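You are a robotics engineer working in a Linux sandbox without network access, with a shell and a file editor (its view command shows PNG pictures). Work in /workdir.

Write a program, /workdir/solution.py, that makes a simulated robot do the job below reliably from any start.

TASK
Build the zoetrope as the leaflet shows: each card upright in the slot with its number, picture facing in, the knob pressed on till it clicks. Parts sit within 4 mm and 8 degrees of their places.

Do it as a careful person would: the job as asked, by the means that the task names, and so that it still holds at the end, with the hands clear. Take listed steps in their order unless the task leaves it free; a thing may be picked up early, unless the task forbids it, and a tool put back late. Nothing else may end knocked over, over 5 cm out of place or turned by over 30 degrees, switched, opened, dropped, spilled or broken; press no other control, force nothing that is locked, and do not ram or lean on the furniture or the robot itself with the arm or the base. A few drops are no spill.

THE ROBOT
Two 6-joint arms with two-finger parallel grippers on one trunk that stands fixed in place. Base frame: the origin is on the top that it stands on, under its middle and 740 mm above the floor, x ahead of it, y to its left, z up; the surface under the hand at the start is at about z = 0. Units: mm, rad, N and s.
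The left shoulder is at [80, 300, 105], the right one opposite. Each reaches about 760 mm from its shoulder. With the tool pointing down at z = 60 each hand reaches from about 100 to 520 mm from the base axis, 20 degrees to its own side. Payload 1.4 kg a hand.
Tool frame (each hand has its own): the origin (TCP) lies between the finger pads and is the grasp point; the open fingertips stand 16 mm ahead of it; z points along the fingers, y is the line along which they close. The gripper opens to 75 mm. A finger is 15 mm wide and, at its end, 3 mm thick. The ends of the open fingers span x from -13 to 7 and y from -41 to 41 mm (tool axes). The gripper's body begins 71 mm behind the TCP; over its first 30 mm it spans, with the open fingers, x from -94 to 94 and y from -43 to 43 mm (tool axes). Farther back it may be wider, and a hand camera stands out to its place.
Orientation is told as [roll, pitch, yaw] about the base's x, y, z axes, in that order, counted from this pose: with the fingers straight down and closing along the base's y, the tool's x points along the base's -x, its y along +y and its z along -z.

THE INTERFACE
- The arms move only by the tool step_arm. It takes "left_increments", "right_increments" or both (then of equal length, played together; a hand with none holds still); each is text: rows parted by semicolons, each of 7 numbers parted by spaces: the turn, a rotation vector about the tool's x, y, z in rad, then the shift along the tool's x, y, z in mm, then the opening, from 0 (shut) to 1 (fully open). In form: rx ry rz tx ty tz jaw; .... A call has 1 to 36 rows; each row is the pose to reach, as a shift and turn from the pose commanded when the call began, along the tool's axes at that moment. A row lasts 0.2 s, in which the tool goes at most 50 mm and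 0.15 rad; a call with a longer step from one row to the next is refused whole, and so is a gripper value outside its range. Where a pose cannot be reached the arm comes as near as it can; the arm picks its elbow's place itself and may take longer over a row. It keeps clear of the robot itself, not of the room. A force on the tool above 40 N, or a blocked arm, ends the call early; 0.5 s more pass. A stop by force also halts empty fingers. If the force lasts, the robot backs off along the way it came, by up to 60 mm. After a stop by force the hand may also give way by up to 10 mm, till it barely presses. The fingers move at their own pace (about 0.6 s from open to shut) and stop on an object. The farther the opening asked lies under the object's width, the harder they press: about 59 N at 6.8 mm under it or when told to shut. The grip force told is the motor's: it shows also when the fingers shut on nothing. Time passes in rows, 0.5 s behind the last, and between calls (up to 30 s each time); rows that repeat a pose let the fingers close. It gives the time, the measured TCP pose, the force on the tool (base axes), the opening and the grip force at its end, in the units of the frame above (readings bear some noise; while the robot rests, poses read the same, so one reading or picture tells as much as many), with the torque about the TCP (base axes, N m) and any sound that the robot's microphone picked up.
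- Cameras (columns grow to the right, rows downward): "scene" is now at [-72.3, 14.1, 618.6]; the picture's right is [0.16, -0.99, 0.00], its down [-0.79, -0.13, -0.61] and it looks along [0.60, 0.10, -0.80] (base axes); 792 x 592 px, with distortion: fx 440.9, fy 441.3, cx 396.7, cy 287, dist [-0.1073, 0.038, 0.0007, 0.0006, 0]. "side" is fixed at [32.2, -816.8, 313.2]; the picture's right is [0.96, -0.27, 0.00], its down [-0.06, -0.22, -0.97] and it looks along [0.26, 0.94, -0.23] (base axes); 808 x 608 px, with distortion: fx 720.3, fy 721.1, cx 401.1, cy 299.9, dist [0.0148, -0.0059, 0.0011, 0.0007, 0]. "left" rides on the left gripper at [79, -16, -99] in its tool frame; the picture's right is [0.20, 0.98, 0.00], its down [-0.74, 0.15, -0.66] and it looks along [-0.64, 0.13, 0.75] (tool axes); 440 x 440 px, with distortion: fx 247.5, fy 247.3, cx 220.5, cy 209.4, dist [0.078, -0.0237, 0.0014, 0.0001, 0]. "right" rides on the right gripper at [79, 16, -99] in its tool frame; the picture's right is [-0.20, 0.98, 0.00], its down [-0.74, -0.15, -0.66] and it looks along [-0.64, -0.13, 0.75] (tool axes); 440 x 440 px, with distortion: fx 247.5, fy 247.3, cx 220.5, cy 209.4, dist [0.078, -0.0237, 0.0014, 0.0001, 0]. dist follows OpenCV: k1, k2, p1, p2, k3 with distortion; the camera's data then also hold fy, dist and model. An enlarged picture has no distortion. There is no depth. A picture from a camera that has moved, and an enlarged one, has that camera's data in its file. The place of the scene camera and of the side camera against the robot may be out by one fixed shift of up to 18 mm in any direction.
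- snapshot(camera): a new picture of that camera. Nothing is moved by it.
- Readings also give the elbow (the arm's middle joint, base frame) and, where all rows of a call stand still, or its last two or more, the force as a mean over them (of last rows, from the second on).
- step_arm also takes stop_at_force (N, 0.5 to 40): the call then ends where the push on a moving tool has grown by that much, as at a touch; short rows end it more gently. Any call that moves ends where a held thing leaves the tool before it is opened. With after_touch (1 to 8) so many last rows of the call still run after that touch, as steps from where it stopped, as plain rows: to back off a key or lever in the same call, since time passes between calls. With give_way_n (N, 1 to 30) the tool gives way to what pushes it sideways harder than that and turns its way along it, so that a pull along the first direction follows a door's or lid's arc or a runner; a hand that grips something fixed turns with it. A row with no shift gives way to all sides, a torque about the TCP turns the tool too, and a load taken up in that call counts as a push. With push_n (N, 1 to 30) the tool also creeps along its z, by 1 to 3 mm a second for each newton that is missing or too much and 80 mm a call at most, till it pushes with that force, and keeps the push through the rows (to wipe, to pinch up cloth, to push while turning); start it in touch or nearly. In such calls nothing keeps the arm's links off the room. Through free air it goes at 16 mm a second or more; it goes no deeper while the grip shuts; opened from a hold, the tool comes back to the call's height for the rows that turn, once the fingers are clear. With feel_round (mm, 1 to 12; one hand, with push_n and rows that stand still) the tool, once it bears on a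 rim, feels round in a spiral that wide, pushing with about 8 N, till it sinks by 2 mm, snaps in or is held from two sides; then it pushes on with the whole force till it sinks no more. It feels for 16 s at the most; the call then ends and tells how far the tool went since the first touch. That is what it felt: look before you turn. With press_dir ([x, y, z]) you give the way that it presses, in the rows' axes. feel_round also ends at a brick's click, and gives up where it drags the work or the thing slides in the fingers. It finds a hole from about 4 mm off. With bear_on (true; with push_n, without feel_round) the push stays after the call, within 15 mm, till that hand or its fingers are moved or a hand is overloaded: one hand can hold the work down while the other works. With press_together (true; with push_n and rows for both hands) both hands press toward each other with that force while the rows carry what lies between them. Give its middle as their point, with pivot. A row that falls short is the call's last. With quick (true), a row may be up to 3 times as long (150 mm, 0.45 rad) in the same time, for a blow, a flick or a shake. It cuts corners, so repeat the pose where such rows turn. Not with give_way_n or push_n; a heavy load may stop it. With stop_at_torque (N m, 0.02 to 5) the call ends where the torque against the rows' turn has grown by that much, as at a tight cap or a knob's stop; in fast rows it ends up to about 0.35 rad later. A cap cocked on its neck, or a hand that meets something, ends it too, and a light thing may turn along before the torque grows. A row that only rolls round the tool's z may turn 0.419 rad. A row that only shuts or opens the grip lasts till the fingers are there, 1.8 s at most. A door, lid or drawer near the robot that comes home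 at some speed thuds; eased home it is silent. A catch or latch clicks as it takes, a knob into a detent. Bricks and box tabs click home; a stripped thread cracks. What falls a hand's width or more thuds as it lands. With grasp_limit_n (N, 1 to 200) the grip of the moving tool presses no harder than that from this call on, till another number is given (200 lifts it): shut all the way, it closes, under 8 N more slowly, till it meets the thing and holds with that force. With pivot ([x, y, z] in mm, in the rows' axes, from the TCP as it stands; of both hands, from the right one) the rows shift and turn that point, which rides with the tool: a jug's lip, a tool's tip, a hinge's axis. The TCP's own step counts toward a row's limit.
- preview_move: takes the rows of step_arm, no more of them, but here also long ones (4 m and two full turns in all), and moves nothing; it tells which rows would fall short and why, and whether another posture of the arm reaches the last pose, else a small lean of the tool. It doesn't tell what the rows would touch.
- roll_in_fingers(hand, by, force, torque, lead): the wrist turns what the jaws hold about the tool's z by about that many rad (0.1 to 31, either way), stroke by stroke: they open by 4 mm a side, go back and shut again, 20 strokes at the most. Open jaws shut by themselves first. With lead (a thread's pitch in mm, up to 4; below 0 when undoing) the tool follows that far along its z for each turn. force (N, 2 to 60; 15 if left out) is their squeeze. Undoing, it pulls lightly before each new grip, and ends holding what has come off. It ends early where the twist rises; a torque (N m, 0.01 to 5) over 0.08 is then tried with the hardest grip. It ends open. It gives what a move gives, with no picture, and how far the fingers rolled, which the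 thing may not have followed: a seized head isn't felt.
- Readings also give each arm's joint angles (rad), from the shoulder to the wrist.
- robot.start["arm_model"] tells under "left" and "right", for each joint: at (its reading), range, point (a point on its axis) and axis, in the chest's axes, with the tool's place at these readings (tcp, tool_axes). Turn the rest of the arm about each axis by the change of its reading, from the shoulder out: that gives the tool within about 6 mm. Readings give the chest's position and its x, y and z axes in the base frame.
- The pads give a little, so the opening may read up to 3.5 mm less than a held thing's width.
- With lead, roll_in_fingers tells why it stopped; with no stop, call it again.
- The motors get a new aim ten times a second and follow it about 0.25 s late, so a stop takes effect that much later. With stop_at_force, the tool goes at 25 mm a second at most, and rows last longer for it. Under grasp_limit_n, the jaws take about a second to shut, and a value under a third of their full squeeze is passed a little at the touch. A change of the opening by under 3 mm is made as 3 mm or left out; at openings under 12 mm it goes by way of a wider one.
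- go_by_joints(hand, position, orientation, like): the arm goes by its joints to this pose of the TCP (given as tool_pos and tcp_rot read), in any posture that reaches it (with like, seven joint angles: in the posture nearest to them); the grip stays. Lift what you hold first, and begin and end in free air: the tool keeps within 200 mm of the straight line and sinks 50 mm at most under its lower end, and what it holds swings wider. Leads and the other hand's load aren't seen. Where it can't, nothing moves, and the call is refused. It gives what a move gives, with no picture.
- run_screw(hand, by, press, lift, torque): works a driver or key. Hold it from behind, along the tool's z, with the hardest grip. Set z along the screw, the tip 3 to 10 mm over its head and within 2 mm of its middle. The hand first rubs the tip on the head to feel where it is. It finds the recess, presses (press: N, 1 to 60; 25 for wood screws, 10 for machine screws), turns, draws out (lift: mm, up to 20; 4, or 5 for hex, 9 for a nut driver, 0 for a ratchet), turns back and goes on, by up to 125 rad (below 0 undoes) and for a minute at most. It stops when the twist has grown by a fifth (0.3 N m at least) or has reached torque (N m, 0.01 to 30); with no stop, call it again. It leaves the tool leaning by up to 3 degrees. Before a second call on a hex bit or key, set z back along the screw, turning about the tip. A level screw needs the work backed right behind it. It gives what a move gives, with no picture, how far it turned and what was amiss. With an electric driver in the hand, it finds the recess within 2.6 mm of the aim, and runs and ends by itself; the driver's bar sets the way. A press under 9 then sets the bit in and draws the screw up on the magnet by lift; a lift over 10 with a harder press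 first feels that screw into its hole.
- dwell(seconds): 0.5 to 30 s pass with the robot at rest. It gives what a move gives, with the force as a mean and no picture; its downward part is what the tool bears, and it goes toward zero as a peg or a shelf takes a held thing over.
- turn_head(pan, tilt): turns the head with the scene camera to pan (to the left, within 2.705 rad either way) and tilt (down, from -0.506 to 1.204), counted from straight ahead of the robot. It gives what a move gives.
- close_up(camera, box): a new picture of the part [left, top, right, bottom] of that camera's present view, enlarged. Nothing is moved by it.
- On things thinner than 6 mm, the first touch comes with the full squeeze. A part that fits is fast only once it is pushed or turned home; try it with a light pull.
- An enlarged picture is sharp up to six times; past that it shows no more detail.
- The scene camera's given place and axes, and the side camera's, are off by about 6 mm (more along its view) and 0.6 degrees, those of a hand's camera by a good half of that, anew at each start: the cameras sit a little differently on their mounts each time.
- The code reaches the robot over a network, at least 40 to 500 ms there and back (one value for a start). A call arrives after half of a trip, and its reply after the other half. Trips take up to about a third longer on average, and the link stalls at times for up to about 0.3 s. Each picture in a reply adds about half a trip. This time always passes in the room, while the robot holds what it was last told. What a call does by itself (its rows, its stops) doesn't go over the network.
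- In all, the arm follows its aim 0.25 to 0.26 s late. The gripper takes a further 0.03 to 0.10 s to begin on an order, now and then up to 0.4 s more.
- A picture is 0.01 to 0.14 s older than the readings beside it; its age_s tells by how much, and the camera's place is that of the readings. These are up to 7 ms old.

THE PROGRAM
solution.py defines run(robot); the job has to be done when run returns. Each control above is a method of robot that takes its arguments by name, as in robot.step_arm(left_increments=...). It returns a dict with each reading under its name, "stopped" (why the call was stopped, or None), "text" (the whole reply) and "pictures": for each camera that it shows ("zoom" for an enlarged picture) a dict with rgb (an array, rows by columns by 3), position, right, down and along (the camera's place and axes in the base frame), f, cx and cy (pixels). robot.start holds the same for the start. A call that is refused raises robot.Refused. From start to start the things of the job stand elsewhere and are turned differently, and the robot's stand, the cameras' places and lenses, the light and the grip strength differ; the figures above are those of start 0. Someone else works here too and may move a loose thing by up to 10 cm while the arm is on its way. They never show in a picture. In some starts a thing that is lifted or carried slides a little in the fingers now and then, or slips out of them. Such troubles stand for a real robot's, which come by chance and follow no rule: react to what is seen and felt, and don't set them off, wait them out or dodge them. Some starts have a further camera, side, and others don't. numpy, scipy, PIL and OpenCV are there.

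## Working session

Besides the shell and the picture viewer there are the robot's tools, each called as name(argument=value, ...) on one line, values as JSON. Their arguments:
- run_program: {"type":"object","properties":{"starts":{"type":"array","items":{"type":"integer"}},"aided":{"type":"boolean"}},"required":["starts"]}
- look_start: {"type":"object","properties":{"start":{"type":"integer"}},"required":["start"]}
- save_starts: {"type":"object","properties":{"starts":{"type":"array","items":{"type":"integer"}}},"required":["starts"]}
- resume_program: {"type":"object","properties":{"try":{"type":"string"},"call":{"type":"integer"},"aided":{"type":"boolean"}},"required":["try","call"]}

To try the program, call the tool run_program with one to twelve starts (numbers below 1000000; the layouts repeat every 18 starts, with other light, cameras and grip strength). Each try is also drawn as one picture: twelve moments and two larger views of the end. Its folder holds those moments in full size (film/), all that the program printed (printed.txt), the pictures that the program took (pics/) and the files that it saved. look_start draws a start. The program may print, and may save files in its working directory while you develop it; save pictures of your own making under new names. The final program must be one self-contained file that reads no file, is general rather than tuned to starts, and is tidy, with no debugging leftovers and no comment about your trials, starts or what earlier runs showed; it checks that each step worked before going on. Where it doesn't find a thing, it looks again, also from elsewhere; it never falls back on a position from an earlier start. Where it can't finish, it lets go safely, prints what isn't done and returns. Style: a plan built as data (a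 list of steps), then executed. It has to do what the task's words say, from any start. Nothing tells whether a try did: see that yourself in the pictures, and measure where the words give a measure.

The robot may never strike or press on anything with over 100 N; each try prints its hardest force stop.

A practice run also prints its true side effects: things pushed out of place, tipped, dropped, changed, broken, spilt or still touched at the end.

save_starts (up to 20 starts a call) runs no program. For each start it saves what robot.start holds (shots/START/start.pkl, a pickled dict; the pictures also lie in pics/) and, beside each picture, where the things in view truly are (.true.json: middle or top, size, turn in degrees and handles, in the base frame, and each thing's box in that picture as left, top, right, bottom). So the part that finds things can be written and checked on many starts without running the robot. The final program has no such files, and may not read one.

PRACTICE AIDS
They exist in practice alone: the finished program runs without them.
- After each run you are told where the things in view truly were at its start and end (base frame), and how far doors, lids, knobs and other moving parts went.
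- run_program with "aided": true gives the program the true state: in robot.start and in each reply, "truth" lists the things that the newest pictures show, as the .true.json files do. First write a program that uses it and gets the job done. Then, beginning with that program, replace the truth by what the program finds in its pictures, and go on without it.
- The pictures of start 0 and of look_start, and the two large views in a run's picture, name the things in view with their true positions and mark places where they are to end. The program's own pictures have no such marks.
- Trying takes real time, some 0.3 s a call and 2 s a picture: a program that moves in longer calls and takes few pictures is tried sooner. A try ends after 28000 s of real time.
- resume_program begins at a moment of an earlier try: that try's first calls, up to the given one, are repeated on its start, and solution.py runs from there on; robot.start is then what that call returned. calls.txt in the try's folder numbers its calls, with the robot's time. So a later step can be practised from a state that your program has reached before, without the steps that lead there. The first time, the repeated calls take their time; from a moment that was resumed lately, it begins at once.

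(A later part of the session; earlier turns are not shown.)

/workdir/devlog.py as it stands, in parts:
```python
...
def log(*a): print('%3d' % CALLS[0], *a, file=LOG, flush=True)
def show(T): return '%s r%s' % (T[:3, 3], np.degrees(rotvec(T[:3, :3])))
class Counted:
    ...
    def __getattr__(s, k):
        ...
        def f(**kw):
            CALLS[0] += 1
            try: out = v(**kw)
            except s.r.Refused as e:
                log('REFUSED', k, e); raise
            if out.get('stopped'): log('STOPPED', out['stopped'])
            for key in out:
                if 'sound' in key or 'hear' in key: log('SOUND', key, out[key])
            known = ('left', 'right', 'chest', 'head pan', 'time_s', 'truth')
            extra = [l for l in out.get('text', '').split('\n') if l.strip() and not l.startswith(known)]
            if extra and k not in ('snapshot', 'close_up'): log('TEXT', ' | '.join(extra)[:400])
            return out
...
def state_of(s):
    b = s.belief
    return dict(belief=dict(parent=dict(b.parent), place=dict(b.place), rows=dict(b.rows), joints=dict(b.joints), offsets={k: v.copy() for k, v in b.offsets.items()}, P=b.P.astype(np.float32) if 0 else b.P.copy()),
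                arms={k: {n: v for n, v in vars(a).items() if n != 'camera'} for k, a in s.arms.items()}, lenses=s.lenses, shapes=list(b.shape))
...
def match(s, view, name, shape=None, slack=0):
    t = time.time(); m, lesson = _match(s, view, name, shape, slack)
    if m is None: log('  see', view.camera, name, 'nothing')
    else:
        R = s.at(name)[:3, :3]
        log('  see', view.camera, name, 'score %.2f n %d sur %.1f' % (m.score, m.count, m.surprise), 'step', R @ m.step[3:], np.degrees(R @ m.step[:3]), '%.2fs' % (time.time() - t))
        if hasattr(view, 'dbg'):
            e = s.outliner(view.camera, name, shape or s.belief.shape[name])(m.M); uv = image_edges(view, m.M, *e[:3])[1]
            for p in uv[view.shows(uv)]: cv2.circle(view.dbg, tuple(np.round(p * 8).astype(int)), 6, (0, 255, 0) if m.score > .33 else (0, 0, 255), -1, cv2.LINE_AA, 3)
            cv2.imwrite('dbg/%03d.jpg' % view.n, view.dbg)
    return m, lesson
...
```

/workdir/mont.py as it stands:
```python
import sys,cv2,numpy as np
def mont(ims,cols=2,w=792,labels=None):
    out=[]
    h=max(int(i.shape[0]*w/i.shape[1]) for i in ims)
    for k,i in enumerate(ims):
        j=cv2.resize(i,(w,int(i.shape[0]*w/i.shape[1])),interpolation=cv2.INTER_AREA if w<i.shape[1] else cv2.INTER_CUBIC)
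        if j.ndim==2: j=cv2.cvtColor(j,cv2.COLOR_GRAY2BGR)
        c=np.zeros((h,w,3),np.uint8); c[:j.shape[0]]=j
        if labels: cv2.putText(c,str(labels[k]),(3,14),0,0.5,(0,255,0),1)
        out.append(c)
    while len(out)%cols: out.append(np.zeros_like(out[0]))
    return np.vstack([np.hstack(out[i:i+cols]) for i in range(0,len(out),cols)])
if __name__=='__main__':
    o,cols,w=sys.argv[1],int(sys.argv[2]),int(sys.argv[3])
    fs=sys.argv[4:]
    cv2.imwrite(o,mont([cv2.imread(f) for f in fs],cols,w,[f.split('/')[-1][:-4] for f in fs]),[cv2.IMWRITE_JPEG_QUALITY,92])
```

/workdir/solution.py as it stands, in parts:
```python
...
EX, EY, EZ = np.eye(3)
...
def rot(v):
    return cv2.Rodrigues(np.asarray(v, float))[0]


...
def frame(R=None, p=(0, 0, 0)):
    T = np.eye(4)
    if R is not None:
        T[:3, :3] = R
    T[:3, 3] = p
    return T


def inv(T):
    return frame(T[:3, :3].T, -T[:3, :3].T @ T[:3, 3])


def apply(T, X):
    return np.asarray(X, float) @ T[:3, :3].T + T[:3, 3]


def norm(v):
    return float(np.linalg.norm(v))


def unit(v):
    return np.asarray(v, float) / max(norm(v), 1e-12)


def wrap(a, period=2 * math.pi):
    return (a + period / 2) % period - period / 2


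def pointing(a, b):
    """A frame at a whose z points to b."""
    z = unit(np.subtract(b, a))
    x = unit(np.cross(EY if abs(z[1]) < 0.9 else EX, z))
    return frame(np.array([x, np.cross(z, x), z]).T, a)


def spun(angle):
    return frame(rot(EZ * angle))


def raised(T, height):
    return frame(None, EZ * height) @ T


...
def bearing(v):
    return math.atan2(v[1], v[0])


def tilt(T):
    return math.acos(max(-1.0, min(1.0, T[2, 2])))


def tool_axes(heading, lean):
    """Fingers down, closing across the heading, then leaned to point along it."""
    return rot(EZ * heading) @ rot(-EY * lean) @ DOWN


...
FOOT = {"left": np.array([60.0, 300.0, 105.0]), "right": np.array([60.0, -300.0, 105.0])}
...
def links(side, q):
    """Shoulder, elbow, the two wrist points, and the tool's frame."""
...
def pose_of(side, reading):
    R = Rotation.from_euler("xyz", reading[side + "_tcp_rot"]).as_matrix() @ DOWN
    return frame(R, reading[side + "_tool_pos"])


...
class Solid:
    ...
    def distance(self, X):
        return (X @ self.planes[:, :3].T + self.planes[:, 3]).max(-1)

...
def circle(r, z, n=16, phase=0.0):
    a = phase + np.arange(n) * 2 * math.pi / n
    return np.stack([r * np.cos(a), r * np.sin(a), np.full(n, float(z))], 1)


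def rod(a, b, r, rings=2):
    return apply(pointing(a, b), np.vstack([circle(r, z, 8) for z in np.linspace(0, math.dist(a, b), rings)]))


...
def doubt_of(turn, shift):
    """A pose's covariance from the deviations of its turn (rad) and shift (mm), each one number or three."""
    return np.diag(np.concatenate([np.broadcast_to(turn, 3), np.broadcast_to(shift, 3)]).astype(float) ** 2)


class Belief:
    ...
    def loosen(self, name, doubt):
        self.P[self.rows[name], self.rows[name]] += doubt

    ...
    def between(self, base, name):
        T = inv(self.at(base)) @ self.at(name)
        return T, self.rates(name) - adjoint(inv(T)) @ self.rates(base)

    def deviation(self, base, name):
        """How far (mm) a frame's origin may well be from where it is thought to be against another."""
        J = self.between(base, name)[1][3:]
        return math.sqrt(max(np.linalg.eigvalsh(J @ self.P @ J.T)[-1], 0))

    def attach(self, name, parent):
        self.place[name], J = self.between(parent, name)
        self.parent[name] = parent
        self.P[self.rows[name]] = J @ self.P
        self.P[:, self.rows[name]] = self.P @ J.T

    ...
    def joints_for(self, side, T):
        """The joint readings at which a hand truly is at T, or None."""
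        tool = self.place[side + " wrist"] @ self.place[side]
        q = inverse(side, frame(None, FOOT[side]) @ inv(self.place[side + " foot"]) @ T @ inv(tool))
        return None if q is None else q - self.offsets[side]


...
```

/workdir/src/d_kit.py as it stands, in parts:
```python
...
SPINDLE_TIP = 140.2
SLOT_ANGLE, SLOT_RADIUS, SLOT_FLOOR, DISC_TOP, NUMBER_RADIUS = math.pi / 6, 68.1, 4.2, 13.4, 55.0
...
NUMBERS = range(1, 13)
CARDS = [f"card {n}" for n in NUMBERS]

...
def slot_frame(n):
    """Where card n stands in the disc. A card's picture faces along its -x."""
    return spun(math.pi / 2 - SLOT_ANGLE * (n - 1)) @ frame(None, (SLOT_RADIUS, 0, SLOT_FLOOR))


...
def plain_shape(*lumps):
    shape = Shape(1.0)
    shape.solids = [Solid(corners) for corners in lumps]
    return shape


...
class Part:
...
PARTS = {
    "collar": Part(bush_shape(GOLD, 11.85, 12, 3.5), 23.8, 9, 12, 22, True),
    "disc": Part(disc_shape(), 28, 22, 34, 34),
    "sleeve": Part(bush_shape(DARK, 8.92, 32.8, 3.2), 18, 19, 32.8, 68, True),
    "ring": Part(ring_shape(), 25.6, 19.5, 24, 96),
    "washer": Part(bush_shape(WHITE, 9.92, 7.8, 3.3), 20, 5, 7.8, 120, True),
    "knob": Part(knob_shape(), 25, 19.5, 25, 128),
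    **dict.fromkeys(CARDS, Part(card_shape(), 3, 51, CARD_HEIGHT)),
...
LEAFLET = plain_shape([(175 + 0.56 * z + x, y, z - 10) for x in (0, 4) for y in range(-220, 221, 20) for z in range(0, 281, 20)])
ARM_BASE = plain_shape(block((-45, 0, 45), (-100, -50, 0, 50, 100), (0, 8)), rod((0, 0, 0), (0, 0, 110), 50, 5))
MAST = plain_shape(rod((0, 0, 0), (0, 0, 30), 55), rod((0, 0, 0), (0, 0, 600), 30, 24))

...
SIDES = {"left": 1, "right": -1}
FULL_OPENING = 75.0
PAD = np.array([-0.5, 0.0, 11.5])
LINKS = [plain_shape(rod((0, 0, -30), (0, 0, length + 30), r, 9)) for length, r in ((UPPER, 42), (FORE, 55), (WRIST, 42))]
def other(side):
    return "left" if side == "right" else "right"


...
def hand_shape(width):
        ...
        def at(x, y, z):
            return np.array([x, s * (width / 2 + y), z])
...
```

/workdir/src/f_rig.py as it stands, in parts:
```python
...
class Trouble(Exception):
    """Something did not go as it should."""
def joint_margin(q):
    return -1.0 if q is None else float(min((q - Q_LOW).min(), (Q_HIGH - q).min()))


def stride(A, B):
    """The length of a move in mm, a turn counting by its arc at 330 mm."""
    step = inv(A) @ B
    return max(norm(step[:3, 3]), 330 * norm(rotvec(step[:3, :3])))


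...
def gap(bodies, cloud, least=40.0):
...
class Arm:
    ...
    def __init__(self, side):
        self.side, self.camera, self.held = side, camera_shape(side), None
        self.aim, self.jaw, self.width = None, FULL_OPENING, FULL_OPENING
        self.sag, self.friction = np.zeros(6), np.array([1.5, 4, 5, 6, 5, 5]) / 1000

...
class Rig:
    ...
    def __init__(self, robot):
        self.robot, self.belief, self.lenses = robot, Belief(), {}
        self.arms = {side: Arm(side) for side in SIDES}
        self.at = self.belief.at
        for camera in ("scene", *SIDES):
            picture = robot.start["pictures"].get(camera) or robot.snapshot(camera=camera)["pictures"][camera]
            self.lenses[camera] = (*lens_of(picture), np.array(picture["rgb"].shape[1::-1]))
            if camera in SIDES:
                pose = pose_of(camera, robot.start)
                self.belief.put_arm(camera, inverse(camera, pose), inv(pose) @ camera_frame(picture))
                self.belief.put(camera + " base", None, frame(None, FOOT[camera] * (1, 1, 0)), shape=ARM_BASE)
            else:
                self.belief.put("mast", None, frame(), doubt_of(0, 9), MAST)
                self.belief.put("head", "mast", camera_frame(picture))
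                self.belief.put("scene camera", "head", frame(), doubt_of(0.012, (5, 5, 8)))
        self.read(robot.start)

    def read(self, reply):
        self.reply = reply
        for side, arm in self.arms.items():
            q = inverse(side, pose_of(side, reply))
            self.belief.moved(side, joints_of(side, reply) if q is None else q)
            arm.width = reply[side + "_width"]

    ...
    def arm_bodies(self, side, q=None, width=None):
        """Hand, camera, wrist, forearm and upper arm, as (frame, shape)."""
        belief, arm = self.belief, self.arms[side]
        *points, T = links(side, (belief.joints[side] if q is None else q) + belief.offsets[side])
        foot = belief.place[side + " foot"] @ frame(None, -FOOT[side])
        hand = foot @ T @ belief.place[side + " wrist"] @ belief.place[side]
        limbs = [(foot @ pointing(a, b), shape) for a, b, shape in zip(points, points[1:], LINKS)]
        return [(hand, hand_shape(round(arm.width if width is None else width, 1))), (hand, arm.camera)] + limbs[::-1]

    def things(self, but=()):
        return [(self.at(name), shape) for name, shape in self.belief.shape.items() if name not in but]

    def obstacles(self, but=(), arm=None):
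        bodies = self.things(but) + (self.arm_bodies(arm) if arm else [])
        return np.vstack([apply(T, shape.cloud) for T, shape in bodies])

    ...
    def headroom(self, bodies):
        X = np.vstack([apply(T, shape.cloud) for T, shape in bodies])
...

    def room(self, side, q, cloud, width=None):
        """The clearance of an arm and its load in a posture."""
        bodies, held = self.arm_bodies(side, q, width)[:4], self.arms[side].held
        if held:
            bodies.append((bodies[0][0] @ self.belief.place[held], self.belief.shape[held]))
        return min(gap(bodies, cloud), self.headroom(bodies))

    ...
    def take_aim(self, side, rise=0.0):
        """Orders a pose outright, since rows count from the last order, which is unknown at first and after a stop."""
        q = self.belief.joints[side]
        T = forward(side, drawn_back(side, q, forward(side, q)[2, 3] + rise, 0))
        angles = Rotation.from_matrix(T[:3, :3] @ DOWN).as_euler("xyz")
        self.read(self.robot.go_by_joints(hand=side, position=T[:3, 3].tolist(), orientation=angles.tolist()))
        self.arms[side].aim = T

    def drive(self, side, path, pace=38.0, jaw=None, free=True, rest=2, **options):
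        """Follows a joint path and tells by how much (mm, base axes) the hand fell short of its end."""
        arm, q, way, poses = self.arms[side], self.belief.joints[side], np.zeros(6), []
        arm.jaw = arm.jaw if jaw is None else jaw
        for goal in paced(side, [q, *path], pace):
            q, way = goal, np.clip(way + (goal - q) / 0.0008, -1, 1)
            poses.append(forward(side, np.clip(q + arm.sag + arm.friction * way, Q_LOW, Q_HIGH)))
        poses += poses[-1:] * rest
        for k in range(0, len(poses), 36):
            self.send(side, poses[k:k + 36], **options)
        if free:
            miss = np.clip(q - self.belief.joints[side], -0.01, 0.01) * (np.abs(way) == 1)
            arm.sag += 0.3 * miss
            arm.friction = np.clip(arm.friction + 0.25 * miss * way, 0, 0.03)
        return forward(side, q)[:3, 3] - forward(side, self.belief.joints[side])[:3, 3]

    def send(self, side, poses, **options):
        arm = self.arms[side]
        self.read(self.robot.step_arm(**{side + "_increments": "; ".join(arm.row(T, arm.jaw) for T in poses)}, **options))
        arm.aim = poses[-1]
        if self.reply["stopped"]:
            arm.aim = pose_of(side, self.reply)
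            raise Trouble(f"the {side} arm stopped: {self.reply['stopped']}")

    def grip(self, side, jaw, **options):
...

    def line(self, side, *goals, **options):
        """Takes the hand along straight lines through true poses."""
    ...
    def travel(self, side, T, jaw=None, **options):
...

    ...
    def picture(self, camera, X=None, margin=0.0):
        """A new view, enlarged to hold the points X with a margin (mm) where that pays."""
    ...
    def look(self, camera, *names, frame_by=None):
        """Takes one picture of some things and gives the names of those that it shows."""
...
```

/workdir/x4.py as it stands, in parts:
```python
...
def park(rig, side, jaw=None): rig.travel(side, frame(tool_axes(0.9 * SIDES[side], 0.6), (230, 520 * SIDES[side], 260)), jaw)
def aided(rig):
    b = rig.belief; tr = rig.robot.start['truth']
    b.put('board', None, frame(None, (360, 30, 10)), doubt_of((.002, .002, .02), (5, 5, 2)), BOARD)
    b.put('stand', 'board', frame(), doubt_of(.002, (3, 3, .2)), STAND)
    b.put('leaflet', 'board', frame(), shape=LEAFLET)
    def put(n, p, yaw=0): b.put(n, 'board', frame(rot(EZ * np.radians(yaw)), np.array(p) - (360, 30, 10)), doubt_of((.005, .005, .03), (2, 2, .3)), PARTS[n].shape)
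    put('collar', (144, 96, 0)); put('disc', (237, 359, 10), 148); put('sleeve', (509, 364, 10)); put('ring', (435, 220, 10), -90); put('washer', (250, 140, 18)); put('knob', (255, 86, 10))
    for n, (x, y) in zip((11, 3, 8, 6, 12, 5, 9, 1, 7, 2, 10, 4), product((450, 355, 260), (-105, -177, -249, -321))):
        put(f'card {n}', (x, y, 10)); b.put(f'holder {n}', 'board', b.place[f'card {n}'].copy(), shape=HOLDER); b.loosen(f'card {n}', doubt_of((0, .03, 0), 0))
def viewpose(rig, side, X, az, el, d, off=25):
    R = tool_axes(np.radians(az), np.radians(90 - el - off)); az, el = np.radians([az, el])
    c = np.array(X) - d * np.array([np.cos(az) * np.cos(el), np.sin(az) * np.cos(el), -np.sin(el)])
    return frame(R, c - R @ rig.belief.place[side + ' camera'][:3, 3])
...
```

```bash
cd /workdir && python3 - <<'E'
s=open('src/d_kit.py').read()
s=s.replace("rod((0, 0, 0), (0, 0, 110), 50, 5))","rod((0, 0, 0), (0, 0, 135), 50, 7))")
s=s.replace("MAST = plain_shape(rod((0, 0, 0), (0, 0, 30), 55), rod((0, 0, 0), (0, 0, 600), 30, 24))","MAST = plain_shape(rod((0, 0, 0), (0, 0, 15), 55), rod((0, 0, 0), (-75, 0, 450), 30, 20))")
s=s.replace("23.8, 9, 12, 22, True","23.8, 9, 12, 26, True").replace("28, 22, 34, 34)","28, 22, 34, 38)").replace("32.8, 68, True","32.8, 72, True").replace("24, 96)","24, 100)").replace("7.8, 3.3), 20, 5, 7.8, 120","7, 3.3), 20, 5, 7, 124").replace("25, 128)","25, 131)")
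open('src/d_kit.py','w').write(s)
s=open('src/f_rig.py').read()
s=s.replace('''        self.aim, self.jaw, self.width = None, FULL_OPENING, FULL_OPENING
        self.sag, self.friction = np.zeros(6), np.array([1.5, 4, 5, 6, 5, 5]) / 1000''','''        self.aim, self.in_step, self.jaw, self.width = None, False, FULL_OPENING, FULL_OPENING
        self.sag, self.friction = np.zeros(6), np.array([1.5, 3.5, 3.5, 9, 7, 8]) / 1000''')
s=s.replace('''                self.belief.put(camera + " base", None, frame(None, FOOT[camera] * (1, 1, 0)), shape=ARM_BASE)
''','''                self.arms[camera].aim = pose
''')
s=s.replace('''doubt_of(0, 9), MAST)''','''doubt_of(0, 9))''')
s=s.replace('''        """Hand, camera, wrist, forearm and upper arm, as (frame, shape)."""''','''        """Hand, camera, wrist, forearm, upper arm and base, as (frame, shape)."""''')
s=s.replace('''        return [(hand, hand_shape(round(arm.width if width is None else width, 1))), (hand, arm.camera)] + limbs[::-1]''','''        fingers = hand_shape(round(arm.width if width is None else width, 1))
        return [(hand, fingers), (hand, arm.camera), *limbs[::-1], (frame(None, FOOT[side] * (1, 1, 0)), ARM_BASE)]''')
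s=s.replace('''    def room(self, side''','''    def own_room(self, side, q, width):
        """How much nearer the robot would let a hand come to its own body."""
        shoulder, elbow, wrist, cross, T = links(side, q)
        own = np.vstack([MAST.cloud, ARM_BASE.cloud + FOOT[side] * (1, 1, 0), rod(shoulder, elbow, 30, 12)])
        return gap([(T, hand_shape(round(width, 1))), (T, self.arms[side].camera), (pointing(wrist, cross), LINKS[2])], own, 60) - 18

    def room(self, side''')
s=s.replace("def room(self, side, q, cloud, width=None)","def room(self, side, q, cloud, width)").replace("return min(gap(bodies, cloud), self.headroom(bodies))","return min(gap(bodies, cloud), self.headroom(bodies), 2 * self.own_room(side, q, width))")
s=s.replace("        self.arms[side].aim = T\n","        self.arms[side].aim, self.arms[side].in_step = T, True\n")
s=s.replace('''free=True, rest=2, **options):''','''free=True, **options):''').replace("poses += poses[-1:] * rest","poses += poses[-1:] * (4 if pace > 10 else 2)")
s=s.replace('''        if free:
            miss = np.clip(q - self.belief.joints[side], -0.01, 0.01) * (np.abs(way) == 1)
            arm.sag += 0.3 * miss
            arm.friction = np.clip(arm.friction + 0.25 * miss * way, 0, 0.03)''','''        if free:
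            miss = np.clip(q - self.belief.joints[side], -0.008, 0.008) * (np.abs(way) == 1)
            arm.sag += 0.3 * miss
            arm.friction = np.clip(arm.friction + 0.12 * miss * way, 0, 0.03)''')
s=s.replace('''        if self.reply["stopped"]:
            arm.aim = pose_of(side, self.reply)
            raise Trouble(f"the {side} arm stopped: {self.reply['stopped']}")''','''        if self.reply["stopped"] or "out of reach" in self.reply["text"]:
            arm.aim, arm.in_step = pose_of(side, self.reply), False
            raise Trouble(f"the {side} arm stopped: {self.reply['stopped'] or 'out of reach'}")''')
open('src/f_rig.py','w').write(s)
s=open('devlog.py').read()
s=s.replace("known = ('left', 'right', 'chest', 'head pan', 'time_s', 'truth')","known = ('left_', 'right_', 'left joints', 'right joints', 'chest', 'head pan', 'time_s', 'truth')")
s=s.replace("    if m is None: log(","    if name in SIDES and CALLS[0] > 12: pass\n    elif m is None: log(")
open('devlog.py','w').write(s)
E
cat > src/h_plan.py <<'E'


# ---------------------------------------------------------------- choosing grasps

LEANS = np.radians([-30, -20, -10, 0, 10, 15, 20, 25, 30, 35, 40, 45, 55, 60, 65, 75, 90, 105, 120])
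ROUND = [spun(k * math.pi / 12) for k in range(24)]


@dataclass
class Grasp:
    side: str
    tool: np.ndarray        # the hand's frame in the part's
    goal: np.ndarray        # where the part is let go
    cost: float
    turned_over: bool = False


def grip_frame(height, lean):
    R = tool_axes(0, lean)
    return frame(R, EZ * height - R @ PAD)


def other_way_up(name):
    return frame(rot(EX * math.pi), EZ * PARTS[name].height)


def opening_for(name):
    return PARTS[name].width + 15


def free_length(name, tool):
    """How far over a held part's foot the spindle may reach without meeting the hand."""
    heights = np.arange(0, 150, 2.0)
    X = apply(inv(tool), np.outer(heights, EZ))
    return heights[np.min([solid.distance(X) for solid in hand_shape(PARTS[name].width).solids], 0) < 6].min(initial=150)


class Planner(Finder):
    """Chooses hands, grasps and places to put things."""

    def strain(self, side, T, width, cloud):
        """How awkward a pose is for a hand; infinite where it can't be taken."""
        q = self.belief.joints_for(side, T)
        if joint_margin(q) < 0.05 or q[2] < 0.6:
            return math.inf
        bodies = self.arm_bodies(side, q, width)[:4]
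        rooms = (gap(bodies, cloud, 20) - 1, self.own_room(side, q, width) / 4, self.headroom(bodies[1:]) / 3 - 2)
        if min(rooms) <= 0 or self.headroom(bodies[:1]) < 0.2:
            return math.inf
        return 0.15 / joint_margin(q) + 0.3 / (q[2] - 0.5) + 0.6 * q[4] ** 2 + 0.3 * q[5] ** 2 + sum(3 / room for room in rooms)

    def rater(self, name, but=()):
        """A function for the strain of a pose and of the way down to it, which remembers its answers."""
        cloud, known = self.obstacles(("board", *but)), {}

        def rate(side, T, rise):
            key = (side, rise, (T[:3].round(2) + 0.0).tobytes())
            if key not in known:
                known[key] = self.strain(side, raised(T, rise), opening_for(name), cloud)
                if known[key] < math.inf:
                    known[key] += self.strain(side, T, opening_for(name), cloud)
            return known[key]
        return rate

    def best_goal(self, name, side, tool, goals, rate):
        """The easiest of a held part's allowed end poses, with its cost."""
        options, tip = [], apply(self.at("stand"), EZ * SPINDLE_TIP)
        drop, rise = 0.0, 40.0
        if math.dist(goals[0][:2, 3], tip[:2]) < 5:
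            drop = max(3.0, tip[2] - goals[0][2, 3] - free_length(name, tool))
            rise = round(tip[2] + 20 - goals[0][2, 3] - drop)
        for goal in goals:
            options.append((rate(side, raised(goal, drop) @ tool, rise) + drop / 15, goal))
        return min(options, key=lambda option: option[0])

    def choose(self, name, goals, start=None, sides=tuple(SIDES)):
        """The best grasp by which a part gets from where it lies to one of the goals, or None."""
        part, grasps, ends = PARTS[name], [], {}
        rate = self.rater(name, [name])
        start = self.at(name) if start is None else start
        for side, over, lean, turn in product(sides, {False, part.reversible}, LEANS, ROUND[6::12] if name in CARDS else ROUND):
            tool = turn @ grip_frame(part.grip, lean)
            T = (start @ other_way_up(name) if over else start) @ tool
            cost = rate(side, T, 45) if T[2, 2] < -0.6 else math.inf
            if cost < math.inf:
                cost += sum(4 * (side == hand and stride(T, failed) < 60) for hand, failed in self.failed_grasps)
                key = (side, lean) if len(goals) == len(ROUND) and tilt(goals[0]) < 0.1 else len(ends)
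                if key not in ends:
                    end_cost, goal = self.best_goal(name, side, tool, goals, rate)
                    ends[key] = (end_cost, goal @ turn)
                grasps.append(Grasp(side, tool, ends[key][1] @ inv(turn), cost + ends[key][0], over))
        return min((grasp for grasp in grasps if grasp.cost < math.inf), key=lambda grasp: grasp.cost, default=None)

    def watch_from(self, side, point, busy):
        """Puts a hand where its camera sees a point from beside the other hand, and is clear of its `busy` poses."""
        worker = other(side)
        postures = [q for q in (self.belief.joints_for(worker, T) for T in busy) if q is not None]
        arm = np.vstack([apply(T, shape.cloud) for q in (None, *postures) for T, shape in self.arm_bodies(worker, q)])
        cloud, mount = self.obstacles(["board"]), self.belief.place[side + " camera"]
        own_view = bearing(point - apply(busy[-1], self.belief.place[worker + " camera"][:3, 3]))

        def cost(T):
            strain, sight = self.strain(side, T, FULL_OPENING, cloud), point - apply(T, mount[:3, 3])
            if strain == math.inf or not 0.95 < unit(sight) @ (T @ mount)[:3, 2]:
                return math.inf
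            apart = gap(self.arm_bodies(side, self.belief.joints_for(side, T))[:4], arm, 100)
            angle = abs(wrap(bearing(sight) - own_view, math.pi))
            return strain / 2 + (100 / max(apart, 1)) ** 2 + 2 * (angle - 1.15) ** 2 + norm(sight) / 200 - 2 * unit(sight)[2]

        outward = bearing(point - FOOT[side])
        poses = [self.viewpoint(side, point, outward + turn, dip, far)
                 for turn, dip, far in product((-0.6, -0.3, 0, 0.3, 0.6), (0.35, 0.55), (290, 350, 420))]
        best = min(poses, key=cost)
        if cost(best) > 30:
            self.park(side)
        elif cost(self.at(side)) > cost(best) + 0.8 or math.dist(self.at(side + " camera")[:3, 3], point) < 260:
            self.travel(side, best, FULL_OPENING)
E
cat > src/g_find.py <<'E'


class Finder(Rig):
    def __init__(self, robot):
        super().__init__(robot)
        self.failed_grasps = []

    def park(self, side):
        self.travel(side, frame(tool_axes(0.9 * SIDES[side], 0.6), (230, 520 * SIDES[side], 260)))

    def viewpoint(self, side, point, heading, dip, far):
        """The pose in which a hand's camera looks at a point, just past the fingertips."""
        R = tool_axes(heading, math.pi / 2 - dip - 0.8)
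        sight = rot(EZ * heading) @ rot(EY * dip) @ EX
        return frame(R, point - far * sight - R @ self.belief.place[side + " camera"][:3, 3])
E
cat > src/i_job.py <<'E'


# ---------------------------------------------------------------- building

GRIP_FORCE = 35


class Builder(Planner):
    """The steps of the job."""

    def pick(self, name, grasp):
        side, belief, part = grasp.side, self.belief, PARTS[name]

        def over(height):
            return raised(self.at(name) @ grasp.tool, height)

        top = apply(self.at(name), part.shape.solids[-1].corners if name in CARDS else circle(part.width / 2, part.height))[:, 2].max()
        clear = top - apply(over(0), PAD)[2] + 14
        self.travel(side, over(clear + 25), opening_for(name))
        for height in (clear, 0, 0, 0):
            if not self.look(side, name):
                raise Trouble(f"the {name} is not where it was")
            if (np.abs(apply(inv(self.at(side)) @ over(0), PAD) - PAD) < (1.6, 1.3, 1.2)).all():
                break
            self.line(side, over(height), pace=20 if height else 8)
        self.grip(side, 0, grasp_limit_n=GRIP_FORCE)
        if abs(self.arms[side].width + 1.5 - part.width) > 3.5:
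            raise Trouble(f"the {name} is not in the fingers")
        belief.attach(name, side)
        self.arms[side].held = name
        belief.loosen(name, doubt_of(0.04, 1.0))
        self.line(side, raised(self.at(side), 40), pace=16, free=False)
        if not self.look(side, name):
            raise Trouble(f"the {name} is not in the fingers")

    def carry(self, side, goal, **options):
        return self.line(side, goal @ inv(self.belief.place[self.arms[side].held]), **options)

    def offset(self, name, goal):
        return apply(inv(goal), self.at(name)[:3, 3])

    def let_go(self, side, parent, T, doubt, rise):
        arm = self.arms[side]
        self.grip(side, opening_for(arm.held) - 3)
        self.belief.put(arm.held, parent, T, doubt)
        arm.held = None
        self.line(side, raised(self.at(side), rise), pace=22)

    def thread(self, name):
        belief, part = self.belief, PARTS[name]
        if name == "ring":
            yaw = bearing(belief.between("stand", "disc")[0][:3, 0])
            turns = [spun(yaw) @ turn for turn in ROUND[::8]]
        else:
            turns = ROUND
        grasp = self.choose(name, [self.at("stand") @ raised(turn, part.seat) for turn in turns])
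        side, turn = grasp.side, spun(bearing((inv(self.at("stand")) @ grasp.goal)[:3, 0]))
        entry = SPINDLE_TIP - (5.4 if name == "ring" else 0)

        def on_axis(height):
            return self.at("stand") @ raised(turn, height)

        def measure(wide=False):
            X = np.vstack([apply(self.at(name), part.shape.cloud), apply(self.at("stand"), np.outer((90, SPINDLE_TIP), EZ))])
            for camera in (side, other(side)):
                self.look(camera, "stand", name, frame_by=None if wide else X)
            log('rel', name, show(inv(on_axis(0)) @ self.at(name)), '%.2f' % belief.deviation('stand', name))
            return self.offset(name, on_axis(0))

        self.watch_from(other(side), apply(self.at("stand"), EZ * 110), [self.at(name) @ grasp.tool, on_axis(entry) @ grasp.tool])
        self.pick(name, grasp)
        self.travel(side, on_axis(SPINDLE_TIP + 22) @ inv(belief.place[name]))
        belief.loosen(name, doubt_of(0.02, 0.5))
        measure(True)
        for _ in range(4):
            self.carry(side, on_axis(entry + 4), pace=8)
            if norm(measure()[:2]) < 0.8:
                break
        self.carry(side, on_axis(max(entry - 9, part.seat + 3)), pace=4, free=False)
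        if measure()[2] > entry - 4:
            raise Trouble("blocked")
        low = max(part.seat + 2, SPINDLE_TIP - free_length(name, inv(belief.place[name])))
        for height in np.linspace(entry - 9, low, math.ceil((entry - 9 - low) / 50) + 1)[1:]:
            self.carry(side, on_axis(height), pace=10, free=False)
            measure()
        if name == "knob":
            self.send(side, [self.arms[side].aim] * 12, push_n=28, press_dir=(-self.at(side)[2, :3]).tolist())
            log(self.reply['text'])
            measure()
        self.let_go(side, "stand", raised(turn, part.seat), doubt_of((0.01, 0.01, 0.05), (0.3, 0.3, 2)), SPINDLE_TIP + 30 - low - part.grip)
        measure(True)

    def slot(self, n):
        return self.at("disc") @ slot_frame(n)

    def insert(self, n):
        name, belief = f"card {n}", self.belief
        options = [(self.choose(name, [self.at("disc") @ spun(k * SLOT_ANGLE / 2) @ slot_frame(n)]), k) for k in range(-12, 12)]
        log([(k, g.side[0], round(g.cost, 1), round(math.degrees(math.pi - tilt(g.tool)))) for g, k in options if g], math.degrees(bearing(self.slot(n)[:3, 0])))
        best, k = min(((g, k) for g, k in options if g), key=lambda o: o[0].cost + (o[1] != 0) * 1.0 + 0.02 * abs(o[1]))
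        if k:
            self.turn_disc(k * SLOT_ANGLE / 2)
            best = self.choose(name, [self.slot(n)])
        grasp, side = best, best.side
        self.watch_from(other(side), apply(self.at("stand"), EZ * 110), [self.at(name) @ grasp.tool, self.slot(n) @ grasp.tool])
        self.pick(name, grasp)
        mouth = DISC_TOP - SLOT_FLOOR

        def near(out, up):
            return self.slot(n) @ frame(None, (out, 0, up))

        def measure(both=False):
            belief.loosen("disc", doubt_of((0.002, 0.002, 0.01), 0))
            for camera in (side, other(side), "scene") if both else (side,):
                self.look(camera, "disc", name)
                log('rel', camera, name, show(inv(self.slot(n)) @ self.at(name)), '%.2f' % belief.deviation('disc', name))
            return self.offset(name, self.slot(n))

        self.travel(side, near(25, mouth + 25) @ inv(belief.place[name]))
        measure()
        self.carry(side, near(8, mouth + 6), pace=14)
        measure()
        for _ in range(3):
            self.carry(side, near(0, mouth + 3), pace=5)
            if (np.abs(measure(True)[:2]) < 0.8).all():
                break
        self.carry(side, near(0, 1), pace=4, free=False)
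        if measure()[2] > 4:
            raise Trouble("blocked")
        self.let_go(side, "disc", slot_frame(n), doubt_of((0.01, 0.04, 0.02), (0.3, 1.2, 0.5)), 35)
        measure()

    def turn_disc(self, angle):
        belief = self.belief
        while abs(angle) > 0.1:
            stroke = angle / math.ceil(abs(angle) / 1.6)
            rate = self.rater("disc")
            options = []
            for side, lean, turn in product(SIDES, LEANS[3:12], ROUND):
                tool = turn @ grip_frame(30, lean)
                options.append((sum(rate(side, self.at("disc") @ spun(a) @ tool, 85) for a in (0, stroke)), side, tool))
            cost, side, tool = min(options, key=lambda o: o[0])
            log('turn', stroke, cost, side, math.degrees(math.pi - tilt(tool)))
            self.watch_from(other(side), apply(self.at("stand"), EZ * 110), [self.at("disc") @ spun(a) @ tool for a in (0, stroke)])
            self.travel(side, raised(self.at("disc") @ tool, 75), opening_for("disc"))
            for height in (30, 0):
                self.look(side, "disc", "sleeve", "stand")
                self.line(side, raised(self.at("disc") @ tool, height), pace=14)
            self.grip(side, 0, grasp_limit_n=15)
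            start = self.at("disc")
            self.line(side, *(start @ spun(a) @ tool for a in np.linspace(0, stroke, 12)[1:]), pace=30, free=False)
            self.grip(side, opening_for("disc"))
            belief.place["disc"] = belief.place["disc"] @ spun(stroke)
            belief.loosen("disc", doubt_of((0, 0, 0.08), 0))
            self.look(side, "disc", "sleeve", "stand")
            self.line(side, raised(self.at("disc") @ tool, 70), pace=22)
            self.look(side, "disc", "sleeve", "stand")
            angle -= bearing((inv(start) @ self.at("disc"))[:3, 0])
E
python3 - <<'E'
s=open('/workdir/x4.py').read()
a=s[s.index('def aided'):s.index('def viewpose')]
open('/workdir/x4.py','w').write(a+'''
_choose = Planner.choose
def choose(s, name, *a, **k):
    t = time.time(); g = _choose(s, name, *a, **k)
    if name not in CARDS: log('choose', name, g and (g.side, round(g.cost, 1), 'lean', round(math.degrees(math.pi - tilt(g.tool))), s.belief.joints_for(g.side, g.goal @ g.tool)), '%.1fs' % (time.time() - t))
    return g
Planner.choose = choose
def save(rig, tag): pickle.dump(state_of(rig), open(f'state_{tag}.pkl', 'wb')); log('SAVED', tag, time.time() - T0)
def run(robot):
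    rig = Builder(Counted(robot))
    try:
        for s in SIDES: rig.take_aim(s, 40)
        for s in SIDES:
            rig.park(s)
            for w in (75, 14):
                if w != 75: rig.grip(s, w)
                h = hand_shape(rig.arms[s].width); rig.sight(rig.picture(s, apply(rig.at(s), h.rows[:, :3]), 10), s, h)
        aided(rig)
        rig.look('scene', 'board', 'stand', 'disc', 'ring')
        for n in ('stand', 'disc', 'collar', 'sleeve'): rig.look('scene', n)
        for n in ('collar', 'disc', 'sleeve'): rig.thread(n); save(rig, n)
        for n in range(1, 13): rig.insert(n); save(rig, n)
        for n in ('ring', 'washer', 'knob'): rig.thread(n); save(rig, n)
    except Exception: log(traceback.format_exc())
    save(rig, 'end')
''')
E
cat src/[a-i]_*.py devlog.py x4.py > solution.py
```

```text
(no output)
```

run_program(starts=[0], aided=true)

```text
start 0: the program ran to its end; ended at 307 s after 218 calls; force stops 0; side effects: zoetrope card3 is still touched; picture: runs/009_start0/film.png
truly, at the start (base frame, mm): bearing collar middle [144.0, 96.0, 6.0], turned -127.0 degrees; slotted disc middle [237.0, 359.0, 27.0], turned 148.0 degrees; spacer sleeve middle [509.0, 364.0, 26.0], turned 141.0 degrees; picture card middle [260.0, -105.0, 41.0], turned -90.0 degrees; picture card middle [260.0, -177.0, 41.0], turned -90.0 degrees; picture card middle [260.0, -249.0, 41.0], turned -90.0 degrees; picture card middle [260.0, -321.0, 41.0], turned -90.0 degrees; picture card middle [355.0, -105.0, 41.0], turned -90.0 degrees; picture card middle [355.0, -177.0, 41.0], turned -90.0 degrees; picture card middle [355.0, -249.0, 41.0], turned -90.0 degrees; picture card middle [355.0, -321.0, 41.0], turned -90.0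 degrees; picture card middle [450.0, -105.0, 41.0], turned -90.0 degrees; picture card middle [450.0, -177.0, 41.0], turned -90.0 degrees; picture card middle [450.0, -249.0, 41.0], turned -90.0 degrees; picture card middle [450.0, -321.0, 41.0], turned -90.0 degrees; top ring middle [435.0, 220.0, 22.0], turned -90.0 degrees
truly, at the end (base frame, mm): slotted disc middle [360.0, 30.0, 65.0], turned -82.0 degrees; spacer sleeve middle [360.0, 30.0, 99.0], turned -41.0 degrees; picture card middle [260.0, -105.0, 41.0], turned -90.0 degrees; picture card middle [425.0, 5.0, 82.0], turned -112.0 degrees; picture card middle [260.0, -249.0, 41.0], turned -90.0 degrees; picture card middle [260.0, -321.0, 41.0], turned -90.0 degrees; picture card middle [355.0, -105.0, 41.0], turned -90.0 degrees; picture card middle [355.0, -177.0, 41.0], turned -90.0 degrees; picture card middle [355.0, -249.0, 41.0], turned -90.0 degrees; picture card middle [428.0, 40.0, 82.0], turned -82.0 degrees; picture card middle [450.0, -105.0, 41.0], turned -90.0 degrees; picture card middle [401.0, -26.0, 92.0], turned -149.0 degrees; picture card middle [450.0, -249.0, 41.0], turned -90.0 degrees; picture card middle [450.0, -321.0, 41.0], turned -90.0 degrees; top ring middle [435.0, 220.0, 22.0], turned -90.0 degrees; thrust washer middle [250.0, 140.0, 21.0], turned -90.0 degrees
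```

```bash
cd /workdir && grep -v "  see\| drive " runs/009_start0/log.txt | cut -c1-330 | head -120
```

```text
  5 grip left 14 -> 14.4 0.1 F [-0.2, 0.1, -0.3]
  9 grip right 14 -> 14.4 0.1 F [2.7, -1.1, 3.2]
 15 choose collar ('right', np.float64(6.2), 'lean', 40, array([ 0.8,  0.2,  2. ,  0.2, -0. , -0. ])) 0.8s
 24 grip right 0 -> 22.8 32.9 F [0.3, 0.7, 4.3]
 29 rel collar [ -1.2  -1.8 161. ] r[ 0.1 -0.1 -0.1] 0.52
 32 rel collar [  0.3   0.1 144.4] r[ 0.3 -0.2 -0. ] 0.30
 35 rel collar [  0.1  -0.  129.5] r[ 0.  -0.   0.1] 0.28
 38 rel collar [ 0.3 -0.5 85.5] r[-0.1  0.  -0.1] 0.24
 41 rel collar [ 0.2  0.2 39.3] r[-0.2 -0.  -0. ] 0.26
 42 grip right 35.8 -> 35.6 0.0 F [0.9, 1.7, 1.1]
 45 rel collar [ 0.   0.2 25.6] r[-0.2 -0.1  0. ] 0.38
 45 SAVED collar 85.65380311012268
 45 choose disc ('left', np.float64(5.6), 'lean', 35, array([-0.7,  0.1,  1.9,  0.5, -0. , -0. ])) 0.5s
 53 grip left 0 -> 27.2 34.8 F [-4.2, 1.9, 1.0]
 58 rel disc [  1.4   4.6 157.9] r[ 1.6 -1.1  0.1] 1.85
 61 rel disc [ -1.1   2.7 141.6] r[ 1.  -0.4 -0.2] 1.48
 64 rel disc [ -0.1   2.3 141. ] r[ 0.6 -0.3 -0. ] 1.34
 67 rel disc [  0.2   1.5 143. ] r[ 0.3  0.1 -0.1] 1.27
 70 rel disc [ -0.2  -0.1 145.6] r[-0.   0.1  0.2] 1.24
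 73 rel disc [ -0.5   0.7 131.5] r[0.3 0.1 0. ] 1.28
 76 rel disc [ 0.3  0.4 84.5] r[0.2 0.1 0.1] 0.26
 79 rel disc [ 0.4  0.1 41. ] r[-0.   0.1  0.1] 0.29
 80 grip left 40 -> 40.0 0.0 F [0.4, 0.5, 2.5]
 83 rel disc [ 0.2  0.1 38.3] r[-0.1 -0.  -0. ] 0.26
 83 SAVED disc 168.4185221195221
 83 choose sleeve ('left', np.float64(4.2), 'lean', 40, array([-0.7,  0. ,  2. ,  0.4, -0. ,  0. ])) 0.4s
 90 grip left 0 -> 16.8 33.0 F [0.0, -0.3, 2.1]
 95 rel sleeve [  0.9  -1.2 160.3] r[0.1 1.9 0.1] 0.39
 98 rel sleeve [ -1.   -0.5 144.3] r[ 0.2 -0.7 -0. ] 0.30
101 rel sleeve [  0.5  -0.2 143.5] r[ 0.1 -0.6  0.1] 0.26
104 rel sleeve [  0.3   0.1 130.6] r[ 0.1 -0.1  0.2] 0.26
107 rel sleeve [ -0.    0.3 101.9] r[-0.1 -0.3  0.1] 0.22
110 rel sleeve [ 0.1  0.3 72.3] r[-0.2  0.8  0.2] 0.25
111 grip left 30 -> 30.0 0.1 F [-1.0, -0.6, 1.5]
114 rel sleeve [ 0.   0.2 71.7] r[-0.1 -0.1  0. ] 0.25
114 SAVED sleeve 241.98023343086243
114 [(-12, 'r', np.float64(7.8), 25), (-11, 'r', np.float64(8.7), 30), (-10, 'r', np.float64(10.6), 35), (-9, 'r', np.float64(10.1), 30), (-4, 'r', np.float64(10.2), 40), (-3, 'r', np.float64(8.1), 35), (-2, 'r', np.float64(7.2), 30), (-1, 'r', np.float64(6.8), 25), (0, 'r', np.float64(6.6), 25), (1, 'r', np.float64(6.6), 25), (
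124 grip right 0 -> 2.4 35.9 F [-4.2, -2.0, -0.4]
128 rel right card 1 [25.9  1.7 31. ] r[ 1.2 -0.2 -0.1] 1.18
130 rel right card 1 [ 9.5  1.1 14.5] r[ 0.6 -0.2  0.2] 1.09
132 rel right card 1 [ 0.5 -0.7 12.1] r[-0.1  0.   0. ] 1.03
133 rel left card 1 [ 0.3 -1.4 12. ] r[-1.8  0.4 -0. ] 0.42
134 rel scene card 1 [ 0.3 -1.6 12. ] r[-2.1  0.2 -0.2] 0.40
136 rel right card 1 [-0.1  0.2 13.4] r[-0.   0.2  0.1] 0.65
137 rel left card 1 [-0.3 -0.5 12.6] r[-0.4  0.4  0.1] 0.36
138 rel scene card 1 [-0.3 -0.6 12.6] r[-0.5  0.4 -0.1] 0.35
140 rel right card 1 [ 0.2 -0.   2.3] r[ 0.  -0.1  0.2] 0.54
141 grip right 15 -> 15.2 0.0 F [-2.0, -3.2, -0.4]
143 rel right card 1 [ 0.1  0.5 -0.2] r[-0.1 -0.   0.2] 0.81
143 SAVED 1 313.65837144851685
143 [(-12, 'r', np.float64(5.2), 30), (-11, 'r', np.float64(5.2), 30), (-10, 'r', np.float64(5.5), 30), (-9, 'r', np.float64(6.1), 35), (-8, 'l', np.float64(5.5), 45), (-7, 'l', np.float64(4.7), 45), (-6, 'l', np.float64(4.3), 45), (-5, 'l', np.float64(4.0), 45), (-4, 'l', np.float64(3.9), 45), (-3, 'l', np.float64(4.1), 45), (-
143 turn -1.0471975511965976 5.1005412313222935 left 34.999999999999986
150 grip left 0 -> 27.2 16.1 F [-3.6, 3.9, -0.3]
152 grip left 43 -> 43.2 0.0 F [-1.3, -0.2, -0.8]
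163 grip left 0 -> 2.4 36.5 F [-3.6, 3.4, 0.4]
167 rel left card 2 [23.8 -0.7 35.3] r[-0.2 -0.  -0.4] 1.22
169 rel left card 2 [11.   0.8 13.8] r[-0.1  0.   0.3] 1.12
171 rel left card 2 [ 0.7 -0.  12.2] r[-0.   0.1  0.2] 1.09
172 rel right card 2 [ 0.7 -0.  12.2] r[-0.   0.1  0.2] 1.09
173 rel scene card 2 [ 0.7  1.1 12.6] r[0.3 0.1 0.4] 0.72
175 rel left card 2 [-0.9 -0.5 12.9] r[-0.1  0.1 -0. ] 0.79
176 rel right card 2 [-0.9 -0.5 12.9] r[-0.1  0.1 -0. ] 0.79
177 rel scene card 2 [-0.9 -0.4 12.9] r[0.1 0.  0.1] 0.62
179 rel left card 2 [-0.7  0.4 11.6] r[0.3 0.1 0. ] 0.68
180 rel right card 2 [-0.7  0.4 11.6] r[0.3 0.1 0. ] 0.68
181 rel scene card 2 [-0.8  0.4 11.6] r[0.3 0.  0.1] 0.57
183 rel left card 2 [ 0.1 -0.3  1.1] r[-0.1 -0.2 -0.6] 0.74
184 grip left 15 -> 15.2 0.0 F [-0.5, -0.3, 0.7]
186 rel left card 2 [-0.   0.  -0.3] r[ 0.   0.2 -0.4] 0.96
186 SAVED 2 427.36786580085754
186 [(-10, 'r', np.float64(9.0), 25), (-9, 'r', np.float64(7.5), 30), (-8, 'r', np.float64(6.7), 30), (-7, 'r', np.float64(6.4), 30), (-6, 'r', np.float64(6.2), 30), (-5, 'r', np.float64(6.3), 30), (-4, 'r', np.float64(6.5), 35), (-3, 'r', np.float64(7.1), 35), (-2, 'r', np.float64(8.4), 35), (-1, 'r', np.float64(12.9), 45)] 30.
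186 turn -1.5707963267948966 6.136321865006787 left 34.999999999999986
193 grip left 0 -> 27.6 13.7 F [-1.2, 1.4, 0.9]
195 grip left 43 -> 42.8 0.1 F [-4.5, 2.1, -2.5]
206 grip right 0 -> 2.4 36.3 F [-5.2, -0.5, 1.1]
210 rel right card 3 [27.8  0.2 34.1] r[-0.3 -0.4  0.3] 1.23
212 rel right card 3 [ 8.4  0.5 15.3] r[ 0.3 -0.2 -0.1] 1.11
214 rel right card 3 [ 0.2  0.6 10.8] r[ 0.1 -0.1  0. ] 1.03
215 rel left card 3 [ 0.2 -0.6 11.6] r[-0.7 -0.  -0.1] 0.40
216 rel scene card 3 [ 0.1 -0.5 11.5] r[-0.6 -0.1 -0.1] 0.38
218 rel right card 3 [1.8 7.  7.3] r[ 1.7 -0.4  0.1] 1.15
218 Traceback (most recent call last):
  File "solution.py", line 1424, in run
    for n in range(1, 13): rig.insert(n); save(rig, n)
                           ~~~~~~~~~~^^^
  File "solution.py", line 1303, in insert
    raise Trouble("blocked")
<run_path>.Trouble: blocked

218 SAVED end 523.3285322189331
```

```bash
cd /workdir && awk '$1>=208' runs/009_start0/log.txt | cut -c1-190 | head -24; awk '$1>=56 && $1<=62' runs/009_start0/log.txt | cut -c1-190; cd runs/009_start0/dbg && python3 ../../../mont.py ../../../v/a.jpg 3 440 214.jpg 215.jpg 216.jpg 218.jpg 057.jpg 058.jpg
```

```text
208   see right card 3 score 0.87 n 122 sur 1.4 step [ 1.1  0.8 -0.3] [0.3 0.3 0.1] 0.02s
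209 drive right by [-43.5 128.5  40.5] short [0.2 0.4 0.3] dq [ 0.3 -2.8  4.3 -6.4 -1.1 -5. ] F [-4.8, -4.1, -2.2] w 2.4 7.3s
210   see right disc score 0.69 n 278 sur 0.5 step [-1.5  2.  -0.2] [ 0.3 -0.3 -0. ] 0.07s
210   see right card 3 score 0.74 n 124 sur 0.8 step [ 0.6  0.1 -0.3] [ 0.1 -0.4 -0. ] 0.06s
210 rel right card 3 [27.8  0.2 34.1] r[-0.3 -0.4  0.3] 1.23
211 drive right by [-10.5  16.6 -18.7] short [0.  0.4 0.1] dq [ 0.2  1.6 -2.5  1.4  1.7  1.2] F [0.9, 0.1, 1.5] w 2.4 3.5s
212   see right disc score 0.66 n 356 sur 0.3 step [-0.3 -0.3 -0.4] [0.1 0.1 0.1] 0.03s
212   see right card 3 score 0.82 n 124 sur 0.5 step [ 0.6  0.2 -0.4] [ 0.  -0.3  0. ] 0.03s
212 rel right card 3 [ 8.4  0.5 15.3] r[ 0.3 -0.2 -0.1] 1.11
213 drive right by [-4.3  7.  -3. ] short [-0.5  0.2  0.8] dq [ 0.4 -0.2 -3.5  5.   1.8  0. ] F [2.1, 1.9, 1.6] w 2.4 2.9s
214   see right disc score 0.68 n 365 sur 1.1 step [ 0.2 -0.3  0.5] [ 0.1  0.  -0.1] 0.06s
214   see right card 3 score 0.87 n 124 sur 0.3 step [ 0.2  0.1 -0.3] [ 0.  -0.   0.1] 0.02s
214 rel right card 3 [ 0.2  0.6 10.8] r[ 0.1 -0.1  0. ] 1.03
215   see left disc score 0.65 n 579 sur 0.2 step [ 1.   0.4 -0.7] [-0.   0.1  0.1] 0.04s
215   see left card 3 score 0.52 n 99 sur 3.6 step [-0.6 -1.6  0.5] [-0.4  0.9 -0.3] 0.03s
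215 rel left card 3 [ 0.2 -0.6 11.6] r[-0.7 -0.  -0.1] 0.40
216   see scene disc score 0.72 n 718 sur 0.8 step [0.1 0.2 0.2] [ 0.  -0.1 -0.1] 0.07s
216   see scene card 3 score 0.94 n 99 sur 1.1 step [ 1.7  0.1 -2. ] [ 0.1 -0.1  0.1] 0.05s
216 rel scene card 3 [ 0.1 -0.5 11.5] r[-0.6 -0.1 -0.1] 0.38
217 drive right by [ -0.3  -0.  -10.5] short [-5.3 -1.5 -6.2] dq [ 1.2  5.1  6.9 15.6  8.5 -8.1] F [1.9, 1.5, 6.5] w 2.4 6.7s
218   see right disc score 0.25 n 342 sur 3.0 step [-0.4 -0.4 -0.5] [0.1 0.5 0. ] 0.03s
218   see right card 3 score 0.86 n 72 sur 0.4 step [ 0.2  0.  -0.2] [ 0.  -0.1  0.1] 0.03s
218 rel right card 3 [1.8 7.  7.3] r[ 1.7 -0.4  0.1] 1.15
218 Traceback (most recent call last):
 56 drive left by [ 123.8 -325.4  128.1] short [ 3.2 -1.6  2.3] dq [  3.4  -1.5  -0.3 -16.2  -3.3  -3.4] F [-4.8, 3.8, -4.5] w 27.2 7.8s
 57   see left stand nothing
 57   see left disc score 0.57 n 637 sur 0.2 step [ 0.1 -0.2 -0.3] [ 0.1  0.1 -0. ] 0.04s
 58   see right stand score 0.85 n 209 sur 1.4 step [ 2.1 -4.7 -3.3] [-0.6  0.4 -0.7] 0.02s
 58   see right disc score 0.45 n 616 sur 2.1 step [ 0.4  1.5 -1.9] [ 1.1 -0.1  0.2] 0.04s
 58 rel disc [  1.4   4.6 157.9] r[ 1.6 -1.1  0.1] 1.85
 59 drive left by [  2.8  -2.4 -13.7] short [ 2.8 -0.2  2.3] dq [  4.6  -4.3   2.  -13.3  -1.4  -1.6] F [4.1, -3.6, 1.4] w 27.2 2.7s
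 60   see left stand nothing
 60   see left disc score 0.57 n 637 sur 0.1 step [ 0.1 -0.1 -0. ] [-0.1 -0.  -0. ] 0.03s
 61   see right stand score 0.74 n 82 sur 0.2 step [-0.1 -0.1  0.1] [-0.  -0.1 -0. ] 0.02s
 61   see right disc score 0.53 n 624 sur 1.0 step [ 0.1 -0.3 -0.2] [ 0.3 -0.  -0.2] 0.04s
 61 rel disc [ -1.1   2.7 141.6] r[ 1.  -0.4 -0.2] 1.48
 62 drive left by [2.5 0.2 2.6] short [ 1.7 -0.9  2.8] dq [ 2.2 -1.1 -5.1 -4.8 -2.9 -0.3] F [3.9, -3.5, 0.9] w 27.2 2.2s
```

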